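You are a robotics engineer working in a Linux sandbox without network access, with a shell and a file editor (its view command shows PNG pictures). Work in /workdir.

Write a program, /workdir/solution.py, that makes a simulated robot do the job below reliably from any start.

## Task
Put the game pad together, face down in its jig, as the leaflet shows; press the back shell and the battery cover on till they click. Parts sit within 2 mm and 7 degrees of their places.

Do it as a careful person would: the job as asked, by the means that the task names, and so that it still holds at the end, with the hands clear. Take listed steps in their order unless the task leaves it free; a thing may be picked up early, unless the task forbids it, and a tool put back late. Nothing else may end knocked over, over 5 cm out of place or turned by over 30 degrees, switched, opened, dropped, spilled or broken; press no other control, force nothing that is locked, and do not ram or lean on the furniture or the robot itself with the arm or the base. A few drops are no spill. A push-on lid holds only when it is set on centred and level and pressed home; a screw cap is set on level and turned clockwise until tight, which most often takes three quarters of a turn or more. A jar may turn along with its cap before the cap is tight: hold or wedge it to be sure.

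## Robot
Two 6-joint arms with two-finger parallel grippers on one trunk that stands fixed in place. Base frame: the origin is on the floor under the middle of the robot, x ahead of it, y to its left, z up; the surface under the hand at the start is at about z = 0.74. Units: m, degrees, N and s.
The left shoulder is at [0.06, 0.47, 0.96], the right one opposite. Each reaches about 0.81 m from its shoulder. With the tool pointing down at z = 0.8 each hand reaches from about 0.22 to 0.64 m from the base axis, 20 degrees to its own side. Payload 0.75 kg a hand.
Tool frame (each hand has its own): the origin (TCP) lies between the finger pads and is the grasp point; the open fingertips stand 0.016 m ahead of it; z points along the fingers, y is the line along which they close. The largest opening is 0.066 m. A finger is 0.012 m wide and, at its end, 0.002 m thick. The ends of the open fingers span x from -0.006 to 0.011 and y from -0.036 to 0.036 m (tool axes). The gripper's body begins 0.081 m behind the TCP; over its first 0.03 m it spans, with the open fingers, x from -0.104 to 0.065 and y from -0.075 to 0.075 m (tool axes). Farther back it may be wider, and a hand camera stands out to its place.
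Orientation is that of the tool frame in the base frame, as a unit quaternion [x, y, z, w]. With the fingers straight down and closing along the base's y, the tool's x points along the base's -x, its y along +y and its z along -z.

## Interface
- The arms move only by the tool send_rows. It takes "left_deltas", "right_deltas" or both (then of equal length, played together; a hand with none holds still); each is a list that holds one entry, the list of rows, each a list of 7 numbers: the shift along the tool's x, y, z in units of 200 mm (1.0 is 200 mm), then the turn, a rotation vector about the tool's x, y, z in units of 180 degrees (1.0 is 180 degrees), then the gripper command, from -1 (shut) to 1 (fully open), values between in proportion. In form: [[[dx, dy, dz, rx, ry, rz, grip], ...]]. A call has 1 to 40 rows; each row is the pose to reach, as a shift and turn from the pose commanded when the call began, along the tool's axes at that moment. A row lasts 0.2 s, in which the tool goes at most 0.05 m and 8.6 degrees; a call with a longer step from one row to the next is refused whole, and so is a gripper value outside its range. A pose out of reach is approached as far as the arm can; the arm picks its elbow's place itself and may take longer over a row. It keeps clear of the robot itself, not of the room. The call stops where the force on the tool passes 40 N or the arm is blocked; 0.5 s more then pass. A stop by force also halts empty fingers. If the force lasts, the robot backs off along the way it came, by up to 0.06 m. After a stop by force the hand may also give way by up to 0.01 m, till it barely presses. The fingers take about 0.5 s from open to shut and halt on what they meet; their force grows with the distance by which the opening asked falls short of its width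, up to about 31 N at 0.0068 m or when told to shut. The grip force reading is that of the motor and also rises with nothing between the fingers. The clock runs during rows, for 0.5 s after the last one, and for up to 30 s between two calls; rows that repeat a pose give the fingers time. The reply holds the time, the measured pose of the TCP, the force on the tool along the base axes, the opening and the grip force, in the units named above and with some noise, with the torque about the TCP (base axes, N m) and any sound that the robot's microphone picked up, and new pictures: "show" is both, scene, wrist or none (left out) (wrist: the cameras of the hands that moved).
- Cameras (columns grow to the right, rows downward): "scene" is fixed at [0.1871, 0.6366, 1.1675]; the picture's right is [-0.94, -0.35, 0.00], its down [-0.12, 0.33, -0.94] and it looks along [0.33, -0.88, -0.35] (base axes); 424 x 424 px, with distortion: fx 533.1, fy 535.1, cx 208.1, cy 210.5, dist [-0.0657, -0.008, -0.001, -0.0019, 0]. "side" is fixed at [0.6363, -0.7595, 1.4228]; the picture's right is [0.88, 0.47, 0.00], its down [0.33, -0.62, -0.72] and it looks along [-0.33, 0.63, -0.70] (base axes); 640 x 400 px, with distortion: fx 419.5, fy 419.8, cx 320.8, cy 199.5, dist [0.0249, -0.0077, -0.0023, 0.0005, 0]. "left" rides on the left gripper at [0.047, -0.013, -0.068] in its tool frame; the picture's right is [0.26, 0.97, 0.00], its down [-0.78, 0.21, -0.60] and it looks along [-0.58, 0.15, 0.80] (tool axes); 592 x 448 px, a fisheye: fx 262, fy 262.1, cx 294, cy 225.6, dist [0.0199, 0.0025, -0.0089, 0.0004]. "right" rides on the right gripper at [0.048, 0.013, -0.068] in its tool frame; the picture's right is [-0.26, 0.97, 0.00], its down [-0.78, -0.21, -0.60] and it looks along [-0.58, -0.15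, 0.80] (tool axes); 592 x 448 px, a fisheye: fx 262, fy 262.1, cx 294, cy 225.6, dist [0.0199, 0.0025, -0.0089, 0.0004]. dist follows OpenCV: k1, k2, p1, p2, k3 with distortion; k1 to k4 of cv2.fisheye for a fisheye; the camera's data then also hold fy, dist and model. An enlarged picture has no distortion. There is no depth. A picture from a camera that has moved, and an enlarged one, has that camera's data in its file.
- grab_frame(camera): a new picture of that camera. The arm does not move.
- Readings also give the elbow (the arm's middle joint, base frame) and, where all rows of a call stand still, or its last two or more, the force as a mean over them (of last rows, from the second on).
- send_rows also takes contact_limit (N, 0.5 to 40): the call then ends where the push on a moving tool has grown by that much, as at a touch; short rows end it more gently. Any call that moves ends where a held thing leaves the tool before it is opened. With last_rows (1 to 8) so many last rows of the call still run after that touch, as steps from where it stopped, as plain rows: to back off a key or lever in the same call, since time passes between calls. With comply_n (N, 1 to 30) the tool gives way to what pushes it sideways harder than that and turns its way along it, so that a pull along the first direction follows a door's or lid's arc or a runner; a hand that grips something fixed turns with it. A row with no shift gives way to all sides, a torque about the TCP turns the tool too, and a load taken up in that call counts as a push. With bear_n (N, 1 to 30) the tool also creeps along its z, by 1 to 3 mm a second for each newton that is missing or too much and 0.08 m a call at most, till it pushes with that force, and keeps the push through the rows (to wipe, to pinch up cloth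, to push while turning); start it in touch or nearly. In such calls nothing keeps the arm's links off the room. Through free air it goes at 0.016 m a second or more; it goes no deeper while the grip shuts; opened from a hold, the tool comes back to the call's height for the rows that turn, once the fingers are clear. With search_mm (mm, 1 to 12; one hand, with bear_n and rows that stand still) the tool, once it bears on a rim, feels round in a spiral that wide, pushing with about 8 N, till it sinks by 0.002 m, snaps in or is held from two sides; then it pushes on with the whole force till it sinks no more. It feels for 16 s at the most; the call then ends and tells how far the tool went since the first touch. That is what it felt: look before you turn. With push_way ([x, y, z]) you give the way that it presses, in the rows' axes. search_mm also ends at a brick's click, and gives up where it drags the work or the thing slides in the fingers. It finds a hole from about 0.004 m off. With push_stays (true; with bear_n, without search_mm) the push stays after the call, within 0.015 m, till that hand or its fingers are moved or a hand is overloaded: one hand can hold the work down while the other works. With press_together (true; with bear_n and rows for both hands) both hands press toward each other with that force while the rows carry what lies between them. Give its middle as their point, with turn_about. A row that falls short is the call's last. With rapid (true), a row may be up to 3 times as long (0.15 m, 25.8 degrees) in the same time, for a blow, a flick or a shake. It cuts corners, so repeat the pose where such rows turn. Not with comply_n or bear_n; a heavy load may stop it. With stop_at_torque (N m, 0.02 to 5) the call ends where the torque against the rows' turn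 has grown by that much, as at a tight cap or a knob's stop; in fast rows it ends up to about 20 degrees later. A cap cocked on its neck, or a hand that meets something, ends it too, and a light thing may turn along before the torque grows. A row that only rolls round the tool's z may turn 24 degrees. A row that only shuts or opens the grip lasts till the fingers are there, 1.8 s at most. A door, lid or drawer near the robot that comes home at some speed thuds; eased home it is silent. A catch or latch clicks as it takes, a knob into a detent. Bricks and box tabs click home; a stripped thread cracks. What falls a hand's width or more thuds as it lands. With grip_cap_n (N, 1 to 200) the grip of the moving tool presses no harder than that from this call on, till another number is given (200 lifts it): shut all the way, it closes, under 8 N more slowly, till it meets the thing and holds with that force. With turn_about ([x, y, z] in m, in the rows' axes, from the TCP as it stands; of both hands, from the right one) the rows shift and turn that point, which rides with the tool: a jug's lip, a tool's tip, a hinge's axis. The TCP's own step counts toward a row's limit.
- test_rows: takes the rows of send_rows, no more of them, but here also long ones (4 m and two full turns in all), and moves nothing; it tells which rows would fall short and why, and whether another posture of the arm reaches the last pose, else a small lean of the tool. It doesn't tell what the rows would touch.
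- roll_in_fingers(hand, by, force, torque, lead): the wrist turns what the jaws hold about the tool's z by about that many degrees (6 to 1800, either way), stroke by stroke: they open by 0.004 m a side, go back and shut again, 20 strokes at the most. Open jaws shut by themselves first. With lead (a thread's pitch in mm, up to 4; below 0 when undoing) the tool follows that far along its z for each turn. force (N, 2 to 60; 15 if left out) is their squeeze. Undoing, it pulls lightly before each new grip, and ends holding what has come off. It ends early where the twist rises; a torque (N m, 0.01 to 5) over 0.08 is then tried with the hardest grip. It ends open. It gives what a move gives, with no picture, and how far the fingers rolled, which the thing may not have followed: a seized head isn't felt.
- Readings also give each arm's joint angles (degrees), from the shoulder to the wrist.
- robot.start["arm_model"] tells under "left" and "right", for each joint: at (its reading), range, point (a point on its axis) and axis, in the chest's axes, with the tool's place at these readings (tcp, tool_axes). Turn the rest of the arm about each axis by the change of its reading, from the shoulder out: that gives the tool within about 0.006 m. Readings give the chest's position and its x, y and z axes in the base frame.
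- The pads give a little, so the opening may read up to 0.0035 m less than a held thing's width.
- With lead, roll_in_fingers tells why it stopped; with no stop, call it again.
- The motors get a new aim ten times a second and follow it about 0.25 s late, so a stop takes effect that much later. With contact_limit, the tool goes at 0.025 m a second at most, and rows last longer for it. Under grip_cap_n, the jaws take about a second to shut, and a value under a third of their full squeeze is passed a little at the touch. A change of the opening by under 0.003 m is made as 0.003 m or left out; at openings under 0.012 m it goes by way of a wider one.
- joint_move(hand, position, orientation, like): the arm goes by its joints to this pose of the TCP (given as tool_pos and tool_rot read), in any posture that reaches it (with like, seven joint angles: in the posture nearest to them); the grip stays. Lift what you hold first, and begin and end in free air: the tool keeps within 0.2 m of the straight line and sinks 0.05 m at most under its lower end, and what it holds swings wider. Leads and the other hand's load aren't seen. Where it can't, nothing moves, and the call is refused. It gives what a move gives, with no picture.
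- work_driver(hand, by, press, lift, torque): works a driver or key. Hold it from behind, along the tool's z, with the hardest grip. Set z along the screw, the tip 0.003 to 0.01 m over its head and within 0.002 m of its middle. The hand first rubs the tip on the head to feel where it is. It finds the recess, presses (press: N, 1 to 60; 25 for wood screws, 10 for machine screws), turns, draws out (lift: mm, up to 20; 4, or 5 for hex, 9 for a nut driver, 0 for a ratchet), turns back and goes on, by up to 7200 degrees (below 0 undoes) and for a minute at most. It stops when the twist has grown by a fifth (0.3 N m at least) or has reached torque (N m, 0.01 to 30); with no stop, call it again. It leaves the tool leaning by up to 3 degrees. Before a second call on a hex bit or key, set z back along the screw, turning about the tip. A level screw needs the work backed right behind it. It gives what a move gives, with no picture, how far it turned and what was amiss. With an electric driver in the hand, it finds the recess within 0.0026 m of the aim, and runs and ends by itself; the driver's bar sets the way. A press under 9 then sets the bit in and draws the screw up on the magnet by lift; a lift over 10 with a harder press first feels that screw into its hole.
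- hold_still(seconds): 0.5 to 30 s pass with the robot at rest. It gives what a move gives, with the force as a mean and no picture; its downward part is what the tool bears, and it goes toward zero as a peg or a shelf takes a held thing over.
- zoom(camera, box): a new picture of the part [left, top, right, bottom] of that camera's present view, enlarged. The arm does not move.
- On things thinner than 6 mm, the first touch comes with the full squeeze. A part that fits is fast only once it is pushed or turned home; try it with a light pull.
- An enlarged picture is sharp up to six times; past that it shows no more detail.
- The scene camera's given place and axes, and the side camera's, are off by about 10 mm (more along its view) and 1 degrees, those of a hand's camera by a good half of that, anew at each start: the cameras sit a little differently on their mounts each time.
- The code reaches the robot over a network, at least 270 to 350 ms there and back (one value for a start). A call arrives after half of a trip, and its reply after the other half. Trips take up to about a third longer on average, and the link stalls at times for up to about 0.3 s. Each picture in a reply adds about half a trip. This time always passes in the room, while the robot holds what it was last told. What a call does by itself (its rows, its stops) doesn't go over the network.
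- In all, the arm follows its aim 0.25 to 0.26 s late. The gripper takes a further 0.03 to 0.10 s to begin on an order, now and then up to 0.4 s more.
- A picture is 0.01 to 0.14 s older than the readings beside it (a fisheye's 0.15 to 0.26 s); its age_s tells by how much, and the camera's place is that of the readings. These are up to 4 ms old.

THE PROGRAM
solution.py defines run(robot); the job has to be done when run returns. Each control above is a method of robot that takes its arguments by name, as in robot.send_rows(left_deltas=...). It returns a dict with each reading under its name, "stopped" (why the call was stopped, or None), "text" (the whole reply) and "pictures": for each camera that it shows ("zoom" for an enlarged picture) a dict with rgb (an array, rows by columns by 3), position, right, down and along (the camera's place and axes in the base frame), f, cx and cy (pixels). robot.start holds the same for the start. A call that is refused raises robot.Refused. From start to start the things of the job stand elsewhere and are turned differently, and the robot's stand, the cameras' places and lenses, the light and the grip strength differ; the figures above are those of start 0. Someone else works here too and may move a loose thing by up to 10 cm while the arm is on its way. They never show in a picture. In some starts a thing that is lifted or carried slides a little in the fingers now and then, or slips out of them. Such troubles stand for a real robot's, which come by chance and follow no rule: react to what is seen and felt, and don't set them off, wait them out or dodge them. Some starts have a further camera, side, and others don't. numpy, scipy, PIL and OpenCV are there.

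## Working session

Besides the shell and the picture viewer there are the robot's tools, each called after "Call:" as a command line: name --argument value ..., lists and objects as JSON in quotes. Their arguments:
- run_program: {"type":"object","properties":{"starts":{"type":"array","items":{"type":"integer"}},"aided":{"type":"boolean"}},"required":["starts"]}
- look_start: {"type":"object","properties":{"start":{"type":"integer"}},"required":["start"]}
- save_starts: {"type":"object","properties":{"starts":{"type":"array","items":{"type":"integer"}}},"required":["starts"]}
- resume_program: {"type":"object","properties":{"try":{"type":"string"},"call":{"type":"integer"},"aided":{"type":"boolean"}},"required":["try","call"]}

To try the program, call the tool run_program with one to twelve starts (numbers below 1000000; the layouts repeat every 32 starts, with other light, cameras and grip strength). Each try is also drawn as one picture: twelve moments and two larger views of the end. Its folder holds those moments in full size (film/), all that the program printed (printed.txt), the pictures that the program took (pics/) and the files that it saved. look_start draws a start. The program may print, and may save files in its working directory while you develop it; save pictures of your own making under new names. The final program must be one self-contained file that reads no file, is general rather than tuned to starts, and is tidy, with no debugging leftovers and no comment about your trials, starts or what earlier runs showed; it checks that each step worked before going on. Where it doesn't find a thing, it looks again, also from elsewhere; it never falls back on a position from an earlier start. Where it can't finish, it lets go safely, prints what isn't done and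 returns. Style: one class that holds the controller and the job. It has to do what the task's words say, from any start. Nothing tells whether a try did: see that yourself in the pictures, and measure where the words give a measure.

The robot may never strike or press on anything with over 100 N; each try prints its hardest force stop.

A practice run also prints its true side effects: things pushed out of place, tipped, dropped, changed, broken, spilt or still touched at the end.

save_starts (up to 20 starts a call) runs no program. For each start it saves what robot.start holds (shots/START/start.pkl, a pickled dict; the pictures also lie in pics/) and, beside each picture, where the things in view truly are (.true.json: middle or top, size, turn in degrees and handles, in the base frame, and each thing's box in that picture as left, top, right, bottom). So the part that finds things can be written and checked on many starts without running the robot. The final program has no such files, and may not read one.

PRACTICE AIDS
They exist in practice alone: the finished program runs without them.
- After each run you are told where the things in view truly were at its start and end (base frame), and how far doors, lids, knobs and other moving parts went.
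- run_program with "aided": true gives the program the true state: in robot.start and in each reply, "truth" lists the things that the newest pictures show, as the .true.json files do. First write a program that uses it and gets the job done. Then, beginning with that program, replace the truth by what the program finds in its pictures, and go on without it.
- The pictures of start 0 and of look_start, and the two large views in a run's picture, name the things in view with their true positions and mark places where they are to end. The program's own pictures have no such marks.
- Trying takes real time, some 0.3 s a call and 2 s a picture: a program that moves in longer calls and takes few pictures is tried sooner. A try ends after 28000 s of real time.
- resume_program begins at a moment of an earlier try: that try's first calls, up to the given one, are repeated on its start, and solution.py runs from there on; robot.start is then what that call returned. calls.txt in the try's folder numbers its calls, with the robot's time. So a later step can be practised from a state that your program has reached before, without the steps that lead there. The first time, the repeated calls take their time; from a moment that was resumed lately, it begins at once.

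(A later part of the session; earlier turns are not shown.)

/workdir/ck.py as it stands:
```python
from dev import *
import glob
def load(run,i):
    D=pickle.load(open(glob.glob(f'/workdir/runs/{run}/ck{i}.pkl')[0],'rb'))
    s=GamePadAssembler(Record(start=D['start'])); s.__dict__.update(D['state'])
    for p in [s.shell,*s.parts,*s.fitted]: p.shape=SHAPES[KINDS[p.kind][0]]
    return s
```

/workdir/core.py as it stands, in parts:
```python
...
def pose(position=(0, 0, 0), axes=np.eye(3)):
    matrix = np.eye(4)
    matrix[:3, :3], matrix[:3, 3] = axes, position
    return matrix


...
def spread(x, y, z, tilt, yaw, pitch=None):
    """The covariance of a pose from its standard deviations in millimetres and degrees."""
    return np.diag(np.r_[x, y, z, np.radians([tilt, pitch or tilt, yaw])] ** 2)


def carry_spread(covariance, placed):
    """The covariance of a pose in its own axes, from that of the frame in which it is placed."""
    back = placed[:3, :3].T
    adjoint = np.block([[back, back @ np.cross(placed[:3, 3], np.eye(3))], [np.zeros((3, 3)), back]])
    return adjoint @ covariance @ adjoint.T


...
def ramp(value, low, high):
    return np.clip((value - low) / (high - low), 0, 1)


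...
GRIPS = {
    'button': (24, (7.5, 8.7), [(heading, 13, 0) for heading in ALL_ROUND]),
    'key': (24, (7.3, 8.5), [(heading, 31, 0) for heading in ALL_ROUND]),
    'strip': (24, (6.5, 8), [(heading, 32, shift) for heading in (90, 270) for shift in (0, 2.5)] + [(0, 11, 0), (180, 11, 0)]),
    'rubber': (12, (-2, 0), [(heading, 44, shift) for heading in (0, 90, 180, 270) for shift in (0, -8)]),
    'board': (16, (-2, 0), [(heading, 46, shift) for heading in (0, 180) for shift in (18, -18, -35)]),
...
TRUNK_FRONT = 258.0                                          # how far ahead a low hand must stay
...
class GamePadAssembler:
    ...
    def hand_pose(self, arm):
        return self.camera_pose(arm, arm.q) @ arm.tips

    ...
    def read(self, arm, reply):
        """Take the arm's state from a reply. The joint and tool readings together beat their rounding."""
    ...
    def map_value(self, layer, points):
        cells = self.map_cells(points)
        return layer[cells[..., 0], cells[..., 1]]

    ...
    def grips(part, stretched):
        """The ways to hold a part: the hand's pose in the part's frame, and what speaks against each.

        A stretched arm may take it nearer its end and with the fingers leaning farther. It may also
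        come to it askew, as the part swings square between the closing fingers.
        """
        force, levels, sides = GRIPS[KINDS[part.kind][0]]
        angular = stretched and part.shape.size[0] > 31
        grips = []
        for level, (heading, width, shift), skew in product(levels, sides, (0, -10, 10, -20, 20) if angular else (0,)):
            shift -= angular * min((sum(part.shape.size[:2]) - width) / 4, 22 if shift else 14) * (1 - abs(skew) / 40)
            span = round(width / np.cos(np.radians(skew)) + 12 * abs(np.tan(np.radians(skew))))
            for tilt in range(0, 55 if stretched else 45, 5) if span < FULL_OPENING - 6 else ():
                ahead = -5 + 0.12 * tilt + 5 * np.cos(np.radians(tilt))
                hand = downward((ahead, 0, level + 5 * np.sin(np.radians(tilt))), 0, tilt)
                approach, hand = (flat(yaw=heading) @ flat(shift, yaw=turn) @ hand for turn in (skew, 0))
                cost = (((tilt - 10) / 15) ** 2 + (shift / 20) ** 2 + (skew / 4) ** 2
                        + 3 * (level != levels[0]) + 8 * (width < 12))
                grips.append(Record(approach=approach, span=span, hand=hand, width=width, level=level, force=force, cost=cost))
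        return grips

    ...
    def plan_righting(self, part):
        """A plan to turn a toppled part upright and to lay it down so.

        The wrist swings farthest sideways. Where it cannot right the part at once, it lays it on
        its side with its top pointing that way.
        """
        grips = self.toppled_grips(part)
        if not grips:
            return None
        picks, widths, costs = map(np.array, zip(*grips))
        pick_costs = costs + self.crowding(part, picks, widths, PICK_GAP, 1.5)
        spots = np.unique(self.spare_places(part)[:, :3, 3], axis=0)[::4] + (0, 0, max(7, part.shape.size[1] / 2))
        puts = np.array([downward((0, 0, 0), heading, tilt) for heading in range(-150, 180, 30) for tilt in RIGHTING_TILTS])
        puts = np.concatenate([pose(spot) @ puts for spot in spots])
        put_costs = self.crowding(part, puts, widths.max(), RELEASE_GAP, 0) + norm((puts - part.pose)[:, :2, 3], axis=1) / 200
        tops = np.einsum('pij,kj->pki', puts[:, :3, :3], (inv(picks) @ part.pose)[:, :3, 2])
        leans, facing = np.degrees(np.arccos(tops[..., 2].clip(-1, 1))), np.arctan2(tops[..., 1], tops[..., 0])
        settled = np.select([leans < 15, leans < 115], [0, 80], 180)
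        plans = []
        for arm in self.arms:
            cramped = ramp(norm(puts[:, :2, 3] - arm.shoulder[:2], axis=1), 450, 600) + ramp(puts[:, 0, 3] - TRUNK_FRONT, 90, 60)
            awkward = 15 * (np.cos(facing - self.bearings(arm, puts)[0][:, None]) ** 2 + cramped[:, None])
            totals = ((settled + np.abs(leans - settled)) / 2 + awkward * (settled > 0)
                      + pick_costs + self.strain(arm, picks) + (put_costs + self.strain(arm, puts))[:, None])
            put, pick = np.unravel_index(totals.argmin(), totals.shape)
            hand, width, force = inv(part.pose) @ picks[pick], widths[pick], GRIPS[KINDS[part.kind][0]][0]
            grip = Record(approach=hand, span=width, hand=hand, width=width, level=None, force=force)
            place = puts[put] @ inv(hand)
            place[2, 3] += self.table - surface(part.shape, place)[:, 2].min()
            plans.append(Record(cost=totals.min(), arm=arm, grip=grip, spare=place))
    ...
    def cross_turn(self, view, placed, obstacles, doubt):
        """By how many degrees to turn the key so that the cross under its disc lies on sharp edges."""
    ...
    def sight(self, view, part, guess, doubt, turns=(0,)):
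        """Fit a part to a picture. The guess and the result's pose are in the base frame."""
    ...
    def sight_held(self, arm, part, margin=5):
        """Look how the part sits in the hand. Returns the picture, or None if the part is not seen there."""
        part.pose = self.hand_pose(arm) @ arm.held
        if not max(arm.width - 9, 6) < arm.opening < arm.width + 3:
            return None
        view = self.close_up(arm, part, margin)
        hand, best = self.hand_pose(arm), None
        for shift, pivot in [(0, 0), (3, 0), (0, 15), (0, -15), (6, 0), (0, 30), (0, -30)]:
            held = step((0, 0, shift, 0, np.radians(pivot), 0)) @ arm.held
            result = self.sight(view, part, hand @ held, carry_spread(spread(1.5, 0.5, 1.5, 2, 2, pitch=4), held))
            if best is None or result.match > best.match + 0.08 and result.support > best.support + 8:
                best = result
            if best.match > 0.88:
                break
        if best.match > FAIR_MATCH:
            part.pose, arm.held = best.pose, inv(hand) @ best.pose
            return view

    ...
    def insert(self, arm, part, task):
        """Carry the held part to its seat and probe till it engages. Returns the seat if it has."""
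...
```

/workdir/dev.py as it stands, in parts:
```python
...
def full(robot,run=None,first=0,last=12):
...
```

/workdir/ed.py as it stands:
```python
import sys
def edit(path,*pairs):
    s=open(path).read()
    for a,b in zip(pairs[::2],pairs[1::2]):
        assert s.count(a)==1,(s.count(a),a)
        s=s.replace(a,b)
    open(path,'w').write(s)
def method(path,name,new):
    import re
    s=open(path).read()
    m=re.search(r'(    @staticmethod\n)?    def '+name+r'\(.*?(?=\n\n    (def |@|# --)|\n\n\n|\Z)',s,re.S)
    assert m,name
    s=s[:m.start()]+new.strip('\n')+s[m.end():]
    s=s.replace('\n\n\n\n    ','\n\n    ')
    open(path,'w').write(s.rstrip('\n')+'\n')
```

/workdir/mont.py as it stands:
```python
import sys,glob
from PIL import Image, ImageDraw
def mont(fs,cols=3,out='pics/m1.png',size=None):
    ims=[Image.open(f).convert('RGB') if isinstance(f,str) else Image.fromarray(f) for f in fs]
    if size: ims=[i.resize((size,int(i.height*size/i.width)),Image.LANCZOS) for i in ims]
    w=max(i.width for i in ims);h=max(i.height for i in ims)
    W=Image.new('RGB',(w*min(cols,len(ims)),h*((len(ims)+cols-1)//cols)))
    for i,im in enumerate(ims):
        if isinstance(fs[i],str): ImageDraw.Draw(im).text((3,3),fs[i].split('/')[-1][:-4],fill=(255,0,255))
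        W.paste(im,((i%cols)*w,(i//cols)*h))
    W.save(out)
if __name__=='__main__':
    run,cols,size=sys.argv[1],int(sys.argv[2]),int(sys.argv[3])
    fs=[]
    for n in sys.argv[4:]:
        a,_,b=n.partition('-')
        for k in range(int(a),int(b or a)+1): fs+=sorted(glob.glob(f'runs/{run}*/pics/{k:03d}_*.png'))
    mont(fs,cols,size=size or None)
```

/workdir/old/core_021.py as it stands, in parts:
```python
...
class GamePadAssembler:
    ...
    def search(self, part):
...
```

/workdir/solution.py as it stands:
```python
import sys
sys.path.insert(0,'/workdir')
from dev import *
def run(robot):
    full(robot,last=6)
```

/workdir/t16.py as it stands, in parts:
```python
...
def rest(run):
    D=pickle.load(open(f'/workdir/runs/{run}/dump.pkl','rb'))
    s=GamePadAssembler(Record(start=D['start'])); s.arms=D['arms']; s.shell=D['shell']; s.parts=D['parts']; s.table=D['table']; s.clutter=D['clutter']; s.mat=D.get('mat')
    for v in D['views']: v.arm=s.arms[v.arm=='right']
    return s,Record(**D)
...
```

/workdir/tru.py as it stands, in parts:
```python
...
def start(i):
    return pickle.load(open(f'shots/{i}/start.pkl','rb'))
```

```bash
cd /workdir && sed -n '/===== 0 /,/===== 1 /p' runs/054_start240/log.txt | grep -E "fit.* (key|front)" | awk '{printf "%s:%s:%s:%s ",$1,$2,$4,($4=="key"?$5:$6)}' | cut -c1-1500; echo; sed -n '/===== 0 /,/===== 1 /p' runs/054_start240/log.txt | grep -E "PLAN|SET_GRIP|HELD|PROBE|BEST|INSERT|SEATING| cr " | cut -c1-150 | tail -16; cat > t51.py <<'EOF'
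import re,glob,sys,numpy as np
num=r'[-\d.e]+'
for r in sorted(sum([glob.glob(f'runs/{p}*') for p in sys.argv[1:]],[])):
    try: L=open(r+'/log.txt').read().split('\n')
    except: continue
    prev=None; out=[]; n3=[]
    for l in L:
        m=re.search(r' cr (\d) \[([^\]]*)\]',l)
        if m:
            e=np.array(m[2].split(),float)
            if m[1]=='4' and prev is not None: out.append((-np.sign(prev[2])*e[2],abs(prev[2])))
            if m[1]=='3': n3.append(np.hypot(*e[:2]))
            prev=e
        else: prev=None
    o=np.array(out).reshape(-1,2)
    print(r[5:],'n',len(o),'overshoot mean %.2f rms %.2f'%(o[:,0].mean(),np.sqrt((o[:,0]**2).mean())) if len(o) else '', 'wrist n',len(n3),'%.2f'%np.mean(n3), 'stirs',sum('stir' in l for l in L))
EOF
python t51.py 054 037 035
```

```text
152.5:fit19:key:m0.94 152.5:fit20:key:m0.96 160.4:fit21:key:m0.97 160.4:fit22:key:m0.96 170.6:fit23:key:m0.86 170.6:fit24:key:m0.85 170.6:fit25:key:m0.84 170.6:fit26:key:m0.50 170.6:fit27:key:m0.86 170.6:fit28:key:m0.57 170.6:fit29:key:m0.42 176.6:fit30:key:m0.93 176.6:fit31:front:m0.97 189.5:fit32:key:m0.92 189.5:fit33:front:m0.90 206.6:fit34:key:m0.91 206.6:fit35:front:m0.90 221.8:fit36:key:m0.92 221.8:fit37:front:m0.88 242.4:fit38:key:m0.92 242.4:fit39:front:m0.86 265.4:fit40:key:m0.93 265.4:fit41:front:m0.92 281.6:fit42:key:m0.92 281.6:fit43:front:m0.89 304.7:fit44:key:m0.92 304.7:fit45:front:m0.89 320.1:fit46:key:m0.92 320.1:fit47:front:m0.86 335.3:fit48:key:m0.91 335.3:fit49:front:m0.90 362.8:fit50:key:m0.82 362.8:fit51:key:m0.83 362.8:fit52:key:m0.67 362.8:fit53:key:m0.56 362.8:fit54:key:m0.66 362.8:fit55:key:m0.67 362.8:fit56:key:m0.60 379.0:fit57:key:m0.95 379.0:fit58:key:m0.95 384.0:fit59:key:m0.93 384.0:fit60:key:m0.92 392.8:fit61:key:m0.83 392.8:fit62:key:m0.85 392.8:fit63:key:m0.70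 392.8:fit64:key:m0.49 392.8:fit65:key:m0.57 392.8:fit66:key:m0.55 392.8:fit67:key:m0.52 400.9:fit68:key:m0.94 400.9:fit69:front:m0.85 417.2:fit70:key:m0.95 422.3:fit71:front:m0.93 422.3:fit72:key:m0.98 422.3:fit73:key:m0.98 

 379.0 PLAN direction key [429.4 -60.1 741.1 y-30.7 t0.1] right c5.0 w31 l7.3 tilt35 off [-2.  2.] 
 389.2   cr 4 [-0.01  0.16 -0.26] [-0.27 -0.35 -0.15] 
 390.5 SET_GRIP 0 -> 29.8 22.9
 392.8 HELD True 29.8 chg [-0.66  0.2  -0.31 -0.74 -0.11 -1.29] [5.2 -96.1 14.8 y60.9 t0.4]
 392.8 BEST_SEAT [-42.0 0.0 7.5 y0.0 t0.0]
 400.9 HELD True 29.8 chg [ 0.12 -0.06  0.17 -0.23  0.14  0.12] [-42.2 -1.4 22.7 y0.3 t0.4]
 404.1   cr 4 [-0.69  0.47 -0.91] [-0.3   0.05 -0.03] 
 405.7   cr 3 [-0.6   0.77 -0.37] [-0.38  0.01 -0.08] 
 407.4   cr 3 [ 0.44 -1.08  0.18] [0.21 0.34 0.25] 
 409.1   cr 3 [ 0.63 -0.59  0.69] [0.19 0.26 0.26] 
 410.8   cr 3 [ 0.85 -0.43  1.  ] [0.2  0.2  0.19] 
 412.5   cr 3 [-0.38  0.5   1.09] [-0.08  0.25  0.34] 
 414.9 PROBE 4 [-0.01  0.32  1.72] [-0.16  0.17 -0.17] 
 417.2 HELD True 29.8 chg [-0.13 -0.07  0.18  0.09  0.03  0.02] [-42.2 -0.2 10.5 y0.0 t0.0]
 417.2 INSERT True
 422.3 SEATING True [ 0.26 -0.29 -0.1  -0.3  -0.09  0.29]
035_start3 n 8 overshoot mean -0.34 rms 0.91 wrist n 11 0.54 stirs 4
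035_start33 n 24 overshoot mean 0.57 rms 1.56 wrist n 18 0.58 stirs 6
035_start39 n 17 overshoot mean 0.11 rms 1.19 wrist n 20 0.77 stirs 6
035_start40 n 20 overshoot mean 0.21 rms 1.65 wrist n 20 0.74 stirs 4
035_start64 n 16 overshoot mean 0.34 rms 1.25 wrist n 16 0.71 stirs 4
035_start66 n 13 overshoot mean -0.15 rms 0.59 wrist n 21 0.68 stirs 7
035_start69 n 10 overshoot mean 0.02 rms 1.12 wrist n 24 0.71 stirs 8
035_start70 n 9 overshoot mean 0.36 rms 0.94 wrist n 13 0.68 stirs 3
035_start73 n 10 overshoot mean 0.17 rms 0.83 wrist n 20 0.73 stirs 4
035_start74 n 12 overshoot mean -0.20 rms 0.86 wrist n 16 0.67 stirs 6
035_start76 n 8 overshoot mean 0.05 rms 1.46 wrist n 20 0.73 stirs 5
035_start79 n 2 overshoot mean 0.10 rms 0.11 wrist n 15 0.81 stirs 5
037_start16 n 19 overshoot mean -0.33 rms 1.71 wrist n 27 0.78 stirs 9
037_start17 n 6 overshoot mean 0.24 rms 1.09 wrist n 17 0.60 stirs 9
037_start18 n 9 overshoot mean -0.63 rms 0.94 wrist n 20 0.69 stirs 5
037_start19 n 11 overshoot mean 0.07 rms 0.89 wrist n 24 0.83 stirs 9
037_start20 n 6 overshoot mean -0.22 rms 0.58 wrist n 19 0.79 stirs 6
037_start21 n 18 overshoot mean 0.17 rms 2.03 wrist n 14 0.71 stirs 6
037_start48 n 27 overshoot mean 0.51 rms 1.21 wrist n 25 0.88 stirs 6
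037_start49 n 13 overshoot mean 0.41 rms 1.12 wrist n 24 0.66 stirs 12
037_start50 n 8 overshoot mean -0.55 rms 0.65 wrist n 11 0.74 stirs 4
037_start51 n 4 overshoot mean -0.78 rms 0.83 wrist n 19 0.62 stirs 5
037_start52 n 7 overshoot mean 0.39 rms 0.69 wrist n 12 0.63 stirs 5
037_start53 n 9 overshoot mean -0.18 rms 0.74 wrist n 17 0.72 stirs 4
054_start240 n 19 overshoot mean 0.74 rms 1.44 wrist n 25 0.89 stirs 12
```

```bash
cd /workdir && python -c "
import cv2,numpy as np
from mont import *
fs=[]
for i,box in ((23,None),(36,(150,150,450,450)),(37,(150,60,450,360)),(61,None),(68,(150,150,450,450)),(69,(150,60,450,360))):
    im=cv2.imread('runs/054_start240/f/%03d.jpg'%i)
    if box: im=cv2.resize(im[box[1]:box[3],box[0]:box[2]],(600,600),interpolation=cv2.INTER_CUBIC)
    cv2.imwrite('pics/k%d.png'%i,im); fs.append('pics/k%d.png'%i)
mont(fs,3,size=500)"
```

```text
(no output)
```

View /workdir/pics/m1.png

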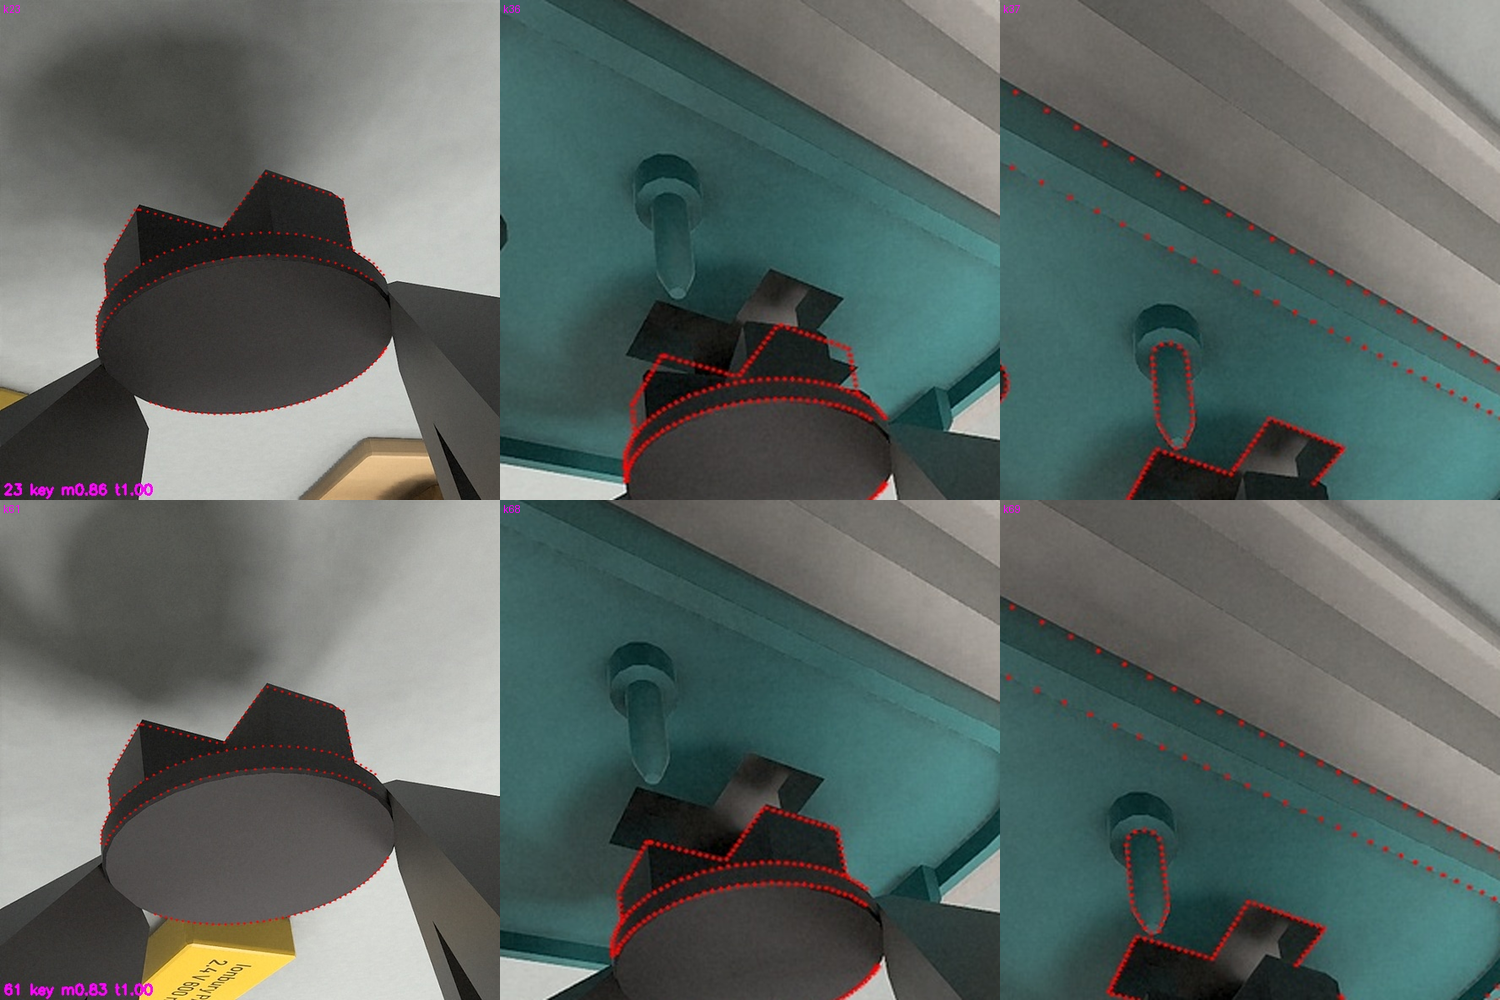

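```bash
cd /workdir && python -c "
import cv2,numpy as np
from mont import *
fs=[]
for i,box in ((30,(150,150,450,450)),(32,(150,150,450,450)),(34,(150,150,450,450)),(48,(150,150,450,450))):
    im=cv2.imread('runs/054_start240/f/%03d.jpg'%i)
    if box: im=cv2.resize(im[box[1]:box[3],box[0]:box[2]],(600,600),interpolation=cv2.INTER_CUBIC)
    im=(255*(im/255.)**.7).astype(np.uint8)
    cv2.imwrite('pics/k%d.png'%i,im); fs.append('pics/k%d.png'%i)
mont(fs,4,size=375)"; sed -n '/ 170.6 BEST/,/ 189.5 HELD/p' runs/054_start240/log.txt | cut -c1-150
```

```text
 170.6 BEST_SEAT [-42.0 0.0 7.5 y90.0 t0.0]
 176.6   mv r [529. -11. 775.] err [ 0.73 -0.33  0.71] [ 0.2   0.1  -0.12] F [0.2, -0.1, -1.3] rch 530
 176.6 fit30 v27 key m0.93 t0.59 d [ 0.03  0.07 -0.3 ] [ 0.1   0.18 -1.95]
 176.6 HELD True 29.4 chg [ 0.11 -0.13  0.29  0.98  0.08  1.7 ] [-41.7 0.8 23.4 y88.0 t0.2]
 176.6 fit31 v27 front shell m0.97 t1.00 d [-0.32 -0.01 -0.15] [-0.05  0.04  0.04]
 179.2   mv r [529. -11. 773.] err [ 0.11 -1.02 -0.33] [0.28 0.33 0.08] F [-5.8, -7.1, -0.6] rch 530
 181.0   cr 4 [ 0.3  -1.15 -1.4 ] [0.29 0.37 0.01] 
 182.9   cr 4 [1.28 0.8  2.68] [ 0.1  -0.24 -0.1 ] 
 185.0   cr 4 [ 0.07 -0.5   1.09] [ 0.13  0.27 -0.09] 
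 187.6 PROBE 4 [0.76 0.94 3.41] [ 0.    0.07 -0.06] 
 189.5   mv r [529. -11. 774.] err [0.29 0.65 0.81] [-0.06 -0.17 -0.17] F [6.0, 5.3, -1.3] rch 530
 189.5 fit32 v28 key m0.92 t0.55 d [ 0.14  0.04 -0.04] [-0.1  -0.1   0.22]
 189.5 HELD True 29.4 chg [-0.08 -0.03  0.1  -0.02  0.   -0.26] [-43.0 0.4 22.7 y90.4 t0.2]
```

View /workdir/pics/m1.png

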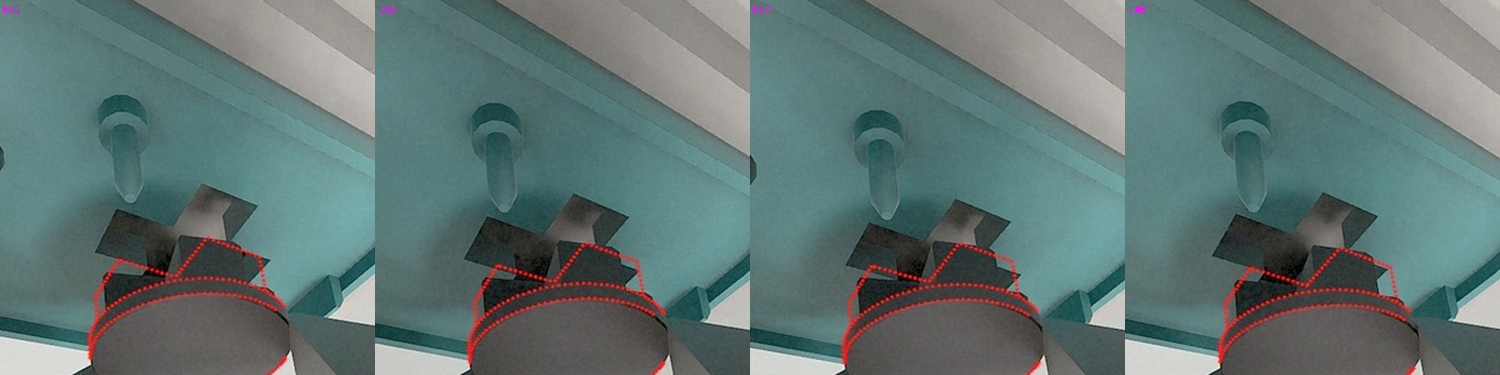

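```bash
cd /workdir && cat t16.py | head -20; cat > t52.py <<'EOF'
from t16 import *
import glob,sys
for r in sys.argv[1:]:
  for run in sorted(glob.glob(f'runs/{r}*')):
    run=run[5:]; S,D=rest(run); V={v.n:v for v in D.views}; out=[]; seen=set()
    for i,f in enumerate(D.fits):
        v=V[f.n]
        if f.name=='key' and 25<v.opening<31 and f.n not in seen and f.r.match>0.7:
            seen.add(f.n); placed=inv(f.camera)@f.r.pose if f.r.pose[2,3]>600 else f.r.pose
            out.append(f"{i}:{S.cross_turn(v,placed,f.obstacles,np.radians(12)**2)}/{S.cross_turn(v,placed,f.obstacles,np.radians(5)**2)}")
    print(run,' '.join(out),flush=True)
EOF
timeout 550 python t52.py 054 037; for r in runs/037* runs/035*; do sed -n '/===== 2 /,/===== 6 /p' $r/log.txt | awk '/=====/{printf "| "} /PLAN/{l=$0; sub(/.* l/,"l",l); sub(/ off.*/,"",l)} /HELD True/{h=$0; sub(/.*\] \[/,"",h); split(h,a," ")} /INSERT True/{printf "%s z%s ",l,a[3]} /PRESS/{printf "P"}'; echo; done | sed 's/tilt/t/g'
```

```text
from dev import *
from mont import mont
import glob
def rest(run):
    D=pickle.load(open(f'/workdir/runs/{run}/dump.pkl','rb'))
    s=GamePadAssembler(Record(start=D['start'])); s.arms=D['arms']; s.shell=D['shell']; s.parts=D['parts']; s.table=D['table']; s.clutter=D['clutter']; s.mat=D.get('mat')
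    for v in D['views']: v.arm=s.arms[v.arm=='right']
    return s,Record(**D)
if __name__=='__main__':
    cases=[]
    for r in sorted(glob.glob('runs/034*')):
        r=os.path.basename(r); s,D=rest(r); best={}
        for i,f in enumerate(D.fits):
            if f.name in('button','strip','key') and (f.n not in best or f.r.support>best[f.n][1].r.support) and f.r.tone>0.4: best[f.n]=(i,f)
        for n,(i,f) in best.items():
            L=lean(f.r.pose)
            if L>25 and f.r.match>0.6:
                cases.append((r,i,f,D.views[n],L))

    pickle.dump(cases,open('toppled.pkl','wb'))
| l7.5 t25 z8.6 | l7.5 t20 z10.6 | l7.5 t30 z10.8 P| l7.5 t20 z11.1 | 
| l7.5 t15 z9.9 | l7.5 t15 z10.6 | l7.5 t20 z9.7 PP| l7.5 t15 z11.4 | 
| l7.5 t5 z10.0 | l7.5 t30 z10.6 | l7.5 t10 z10.8 P| l7.5 t15 z11.0 | 
| l7.5 t35 z9.9 | l7.5 t30 z10.2 | l7.5 t30 z9.9 P| l7.5 t30 z10.4 | 
| l7.5 t15 z10.7 | l7.5 t15 z10.8 | l7.5 t25 z10.1 P| l7.5 t15 z10.4 | 
| l7.5 t10 z9.1 | l7.5 t5 z11.2 | l7.5 t10 z9.7 | l7.5 t35 z9.4 | 
| l7.5 t25 z10.3 | l7.5 t25 z9.7 | l7.5 t30 z10.2 | l7.5 t20 z9.5 | 
| l7.5 t15 z8.2 | l7.5 t15 z10.0 | l7.5 t20 z10.2 PP| l7.5 t20 z11.0 | 
| l7.5 t5 z10.2 | l7.5 t25 z10.5 | l7.5 t10 z9.5 | l7.5 t15 z9.7 | 
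| l7.5 t35 z9.9 | l7.5 t30 z11.3 | l7.5 t30 z10.9 | l7.5 t30 z9.4 | 
| l7.5 t15 z10.7 | l7.5 t15 z9.8 | l7.5 t20 z9.7 P| l7.5 t15 z11.0 | 
| l7.5 t10 z9.7 | l7.5 t5 z9.7 | l7.5 t10 z8.5 | l7.5 t35 z10.0 | 
| l7.5 t15 z9.0 | l7.5 t15 z8.7 | l7.5 t20 z8.4 | l7.5 t25 z9.1 | 
| l7.5 t25 z7.9 | l7.5 t30 z7.5 | l7.5 t30 z8.5 P| l7.5 t25 z11.1 | 
| l7.5 t40 z9.5 | l7.5 t30 z9.4 | l7.5 t20 z10.1 PPP| l7.5 t15 z11.2 | 
| l7.5 t40 z8.0 | l7.5 t25 z8.8 | l7.5 t30 z10.1 | l7.5 t30 z10.2 | 
| l7.5 t10 z9.7 | l7.5 t15 z8.4 | l7.5 t15 z9.7 | l7.5 t15 z9.5 | 
| l7.5 t15 z9.3 | l7.5 t15 z10.2 | l7.5 t25 z9.6 PPP| l7.5 t15 z10.4 | 
| l7.5 t30 z8.7 | l7.5 t20 z9.2 | l7.5 t10 z11.1 | l7.5 t15 z8.2 | 
| l7.5 t25 z12.7 | l7.5 t20 z10.7 | l7.5 t25 z9.2 P| l7.5 t40 z9.0 | 
| l7.5 t15 z9.3 | l7.5 t15 z9.5 | l7.5 t20 z9.4 | l7.5 t15 z11.4 | 
| l7.5 t10 z8.5 | l7.5 t5 z9.2 | l7.5 t15 z9.1 PP| l7.5 t20 z8.8 | 
| l7.5 t10 z9.4 | l7.5 t40 z9.6 | l7.5 t15 z9.9 PP| l7.5 t10 z10.2 | 
| l7.5 t10 z8.8 | l7.5 t15 z8.9 | l7.5 t10 z9.6 | l7.5 t30 z7.1 | Traceback (most recent call last):
  File "/workdir/t52.py", line 10, in <module>
    out.append(f"{i}:{S.cross_turn(v,placed,f.obstacles,np.radians(12)**2)}/{S.cross_turn(v,placed,f.obstacles,np.radians(5)**2)}")
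                      ~~~~~~~~~~~~^^^^^^^^^^^^^^^^^^^^^^^^^^^^^^^^^^^^^^^^
  File "/workdir/core.py", line 1149, in cross_turn
    image = cv2.GaussianBlur(np.sqrt(view.rgb / view.rgb.mean() * 30000), (0, 0), 1.2).mean(2)
                                     ^^^^^^^^
AttributeError: 'types.SimpleNamespace' object has no attribute 'rgb'
```

```bash
cd /workdir && sed -i "s/            seen.add(f.n); placed/            v.rgb=v.lens['rgb'].astype(np.float32); seen.add(f.n); placed/" t52.py; timeout 550 python t52.py 054 037 035; for r in runs/037_start{17,19,48,49} runs/035_start{39,66}; do sed -n '/===== 4 /,/===== 5 /p' $r/log.txt | grep -E "SEATING" | cut -c22-80 | tr -s ' ' | tr '\n' ' '; echo; done
```

```text
054_start240 23:0/0 30:15/15 32:14/14 34:14/14 36:14/14 38:15/15 40:15/15 42:14/14 44:15/15 46:14/14 48:14/14 50:15/15 61:0/0 68:-1/-1 70:-7/-7
037_start16 47:0/0 54:-1/-1 56:-1/-1 58:-1/-1
037_start17 26:0/0 27:-1/-1 29:0/0
037_start18 47:0/0 48:0/0 50:0/0
037_start19 24:0/0 25:0/0 27:0/0
037_start20 23:0/0 24:0/0 29:-1/-1 36:0/0 38:-8/-3
037_start21 23:1/1 24:0/0 26:8/8
037_start48 47:0/0 54:-1/-1 56:0/0
037_start49 26:0/0 27:0/0 35:11/0
037_start50 23:0/0 24:0/0 26:0/0
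037_start51 23:0/0 24:-1/-1 26:0/0
037_start52 23:0/0 24:0/0 29:0/0 30:-1/-1 32:0/0
037_start53 47:0/0 48:1/1 50:0/0
035_start3 22:0/0 23:0/0 28:-1/-1 35:-1/-1 37:0/0
035_start33 23:0/0 30:-2/-2 32:-2/-2 34:0/0
035_start39 23:1/1 30:1/1 32:0/0
035_start40 22:0/0 29:0/0 31:0/0
035_start64 22:0/0 23:1/1 25:0/0
035_start66 24:-1/-1 31:-1/-1 33:0/0
035_start69 24:0/0 25:1/1 27:21/0
035_start70 24:0/0 25:-1/-1 33:0/0
035_start73 22:0/0 29:-1/-1 31:0/0
035_start74 22:0/0 23:-1/-1 25:10/0
035_start76 46:0/0 47:-1/-1 49:5/5
035_start79 22:0/0 23:0/0 25:0/0
 0.55 0.12 1.88 -1.77 -9.51 -0.03]  0.81 0.12 1.19 -4.28 -5.87 -0.55] -0.06 0.38 -0.18 -0.09 -0.12 0.07] 
-0.16 0.43 1.38 1.67 -4.1 -0.12] -0.57 0.23 0.04 -0.02 -0.42 -0.29] 
-0.29 0.3 -0.21 0.07 -0.53 -0.13] 
 0.34 0.29 1.26 3.65 -6.69 -0.05] -0.06 0.41 1.08 4.56 -3.93 0.05] -0.36 0.12 -0.27 0.03 0.17 0.14] 
-0.03 -0.27 1.84 -8.04 1.49 -0.84]  0.2 -0.26 1.82 -7.26 1.53 -0.85]  0.27 -0.28 1.68 -6.46 0.97 -0.82]  0.41 -0.19 1.63 -6.17 0.01 -0.74] 
-0.04 0.31 1.93 7.5 1.51 -0.39] -0.39 0.18 1.53 5.54 2.78 0.01] -0.53 -0.16 1.48 3.94 6.14 0.27]  0.27 -0.51 -0.07 0.29 0.23 -0.11] 
```

```bash
cd /workdir && python - <<'EOF'
import re,cv2,numpy as np
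from mont import mont
fs=[]
for r in ('035_start39','035_start66','037_start17','037_start49'):
    L=open(f'runs/{r}/log.txt').read().split('===== 4')[1].split('===== 5')[0].split('\n')
    ids=[]
    for i,l in enumerate(L):
        if 'INSERT True' in l or 'SEATING' in l:
            k=[x for x in L[:i] if ' fit' in x][-1]; ids.append((int(re.search(r'fit(\d+)',k)[1]),'SEAT' in l))
    for i,seat in [ids[0],ids[1],ids[-1]]:
        im=cv2.imread(f'runs/{r}/f/{i:03d}.jpg')
        if seat: im=cv2.resize(im[170:430,170:430],(600,600),interpolation=cv2.INTER_CUBIC)
        cv2.imwrite(f'pics/{r[4:]}_{i}.png',im); fs.append(f'pics/{r[4:]}_{i}.png')
mont(fs,6,size=250)
EOF
```

```text
(no output)
```

View /workdir/pics/m1.png

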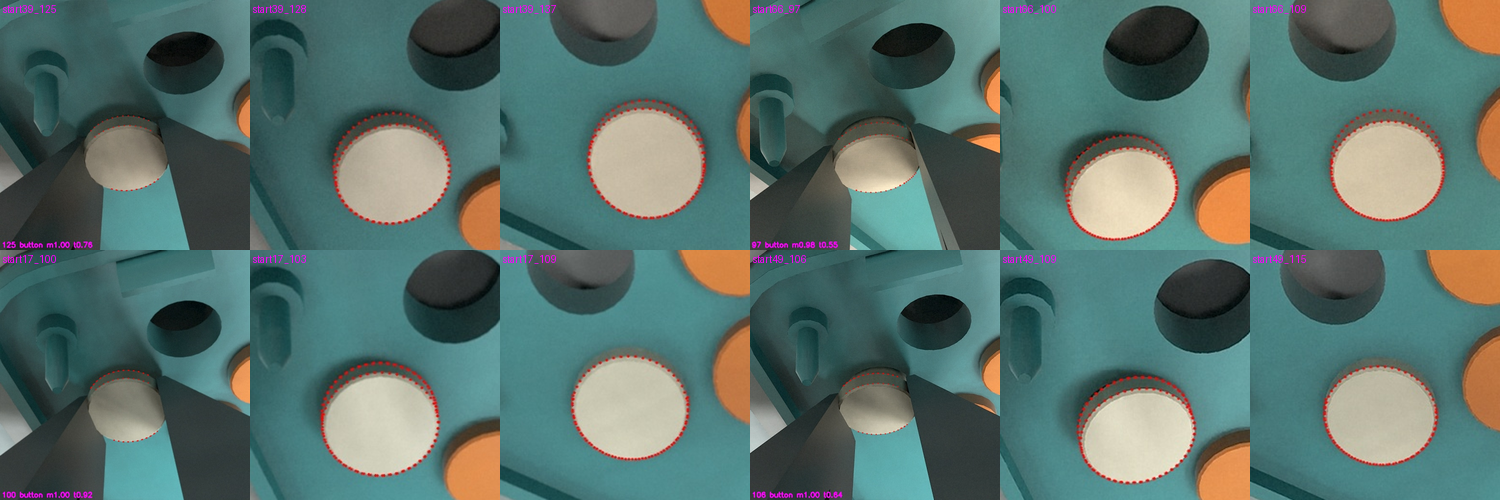

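```bash
cd /workdir && python - <<'EOF'
import json,numpy as np
for n in (303,326,332,337,342,344,353):
    j=json.load(open(f'runs/050_start240/pics/{n}_zoom.json'))
    p=np.array(j['position'])*1000; R=np.array([j['right'],j['down'],j['along']]).T
    d=R@np.array([(296-j['cx'])/j['f'],(296-j['cy'])/j['f'],1]); print(n,(p+d*(750-p[2])/d[2]).round())
from t16 import *
S,D=rest('054_start240'); print('mat from x',np.flatnonzero(S.mat.any(1))[[0,-1]]+200, 'y',np.flatnonzero(S.mat.any(0))[[0,-1]]-560)
EOF
python - <<'EOF'
import sys; sys.path.insert(0,'/workdir')
from ed import *
edit('/workdir/core.py',
"'button': (24, (7.5, 8.7),","'button': (24, (6.4, 7.5, 8.7),",
"'key': (24, (7.3, 8.5),","'key': (24, (6.6, 7.5, 8.5),",
"'strip': (24, (6.5, 8),","'strip': (24, (6, 7, 8),",
"+ 3 * (level != levels[0]) +","+ 3 * levels.index(level) +",
"""            result = self.sight(view, part, hand @ held, carry_spread(spread(1.5, 0.5, 1.5, 2, 2, pitch=4), held))
""",
"""            result = self.sight(view, part, hand @ held, carry_spread(spread(1.5, 0.5, 1.5, 2, 2, pitch=4), held) + spin)
""",
"""        hand, best = self.hand_pose(arm), None
""",
"""        hand, best = self.hand_pose(arm), None
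        spin = spread(0, 0, 0, 0, 5 * (part.kind == 'direction key'))    # a disc may roll between the fingers
""")
EOF
```

```text
303 [ 398. -322.  750.]
326 [ 412. -272.  750.]
332 [ 406. -249.  750.]
337 [ 355. -236.  750.]
342 [ 339. -295.  750.]
344 [ 313. -274.  750.]
353 [ 313. -269.  750.]
mat from x [301 789] y [-378  364]
```

```bash
cd /workdir && python - <<'EOF'
from ed import *
edit('core.py',
"""        plans = []
        for arm in self.arms:
            cramped = ramp(norm(puts[:, :2, 3] - arm.shoulder[:2], axis=1), 450, 600) + ramp(puts[:, 0, 3] - TRUNK_FRONT, 90, 60)
""",
"""        brink = 2 * ramp(self.map_value(ndimage.distance_transform_edt(self.mat), puts[:, :3, 3]), 100, 40)
        plans = []
        for arm in self.arms:
            cramped = (ramp(norm(puts[:, :2, 3] - arm.shoulder[:2], axis=1), 450, 600)
                       + ramp(puts[:, 0, 3] - TRUNK_FRONT, 90, 60) + brink)
""",
"""        its side with its top pointing that way.
""","""        its side with its top pointing that way, well away from the table's edge.
""")
EOF
timeout 400 python t24.py 1 | tail -2 | cut -c1-600
cat > ab.py <<'EOF'
import sys
sys.path.insert(0,'/workdir')
from dev import *
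def run(robot):
    k=int(abs(robot.start['left_tool_pos'][1])*10000+abs(robot.start['right_tool_pos'][0])*10000)
    f=(24,14)[k%2]; print('force',f)
    for n in ('button',): core.GRIPS[n]=(f,*core.GRIPS[n][1:])
    full(robot,last=6)
EOF
cp ab.py solution.py
```

```text
[(('cover', 'ok1'), 3), (('cover', 'ok2'), 9), (('cream', 'ok1'), 4), (('cream', 'ok2'), 7), (('cream', 'unreach'), 1), (('direc', 'ok1'), 6), (('direc', 'ok2'), 6), (('orang', 'none'), 1), (('orang', 'ok1'), 2), (('orang', 'ok2'), 9), (('start', 'none'), 1), (('start', 'ok1'), 2), (('start', 'ok2'), 8), (('start', 'ok3'), 1)]
{'button': [0, 80, 180], 'key': [0, 75, 180], 'strip': [0, 76, 180], 'cover': [0, 90, 180], 'battery': [0, 90, 180]}
```

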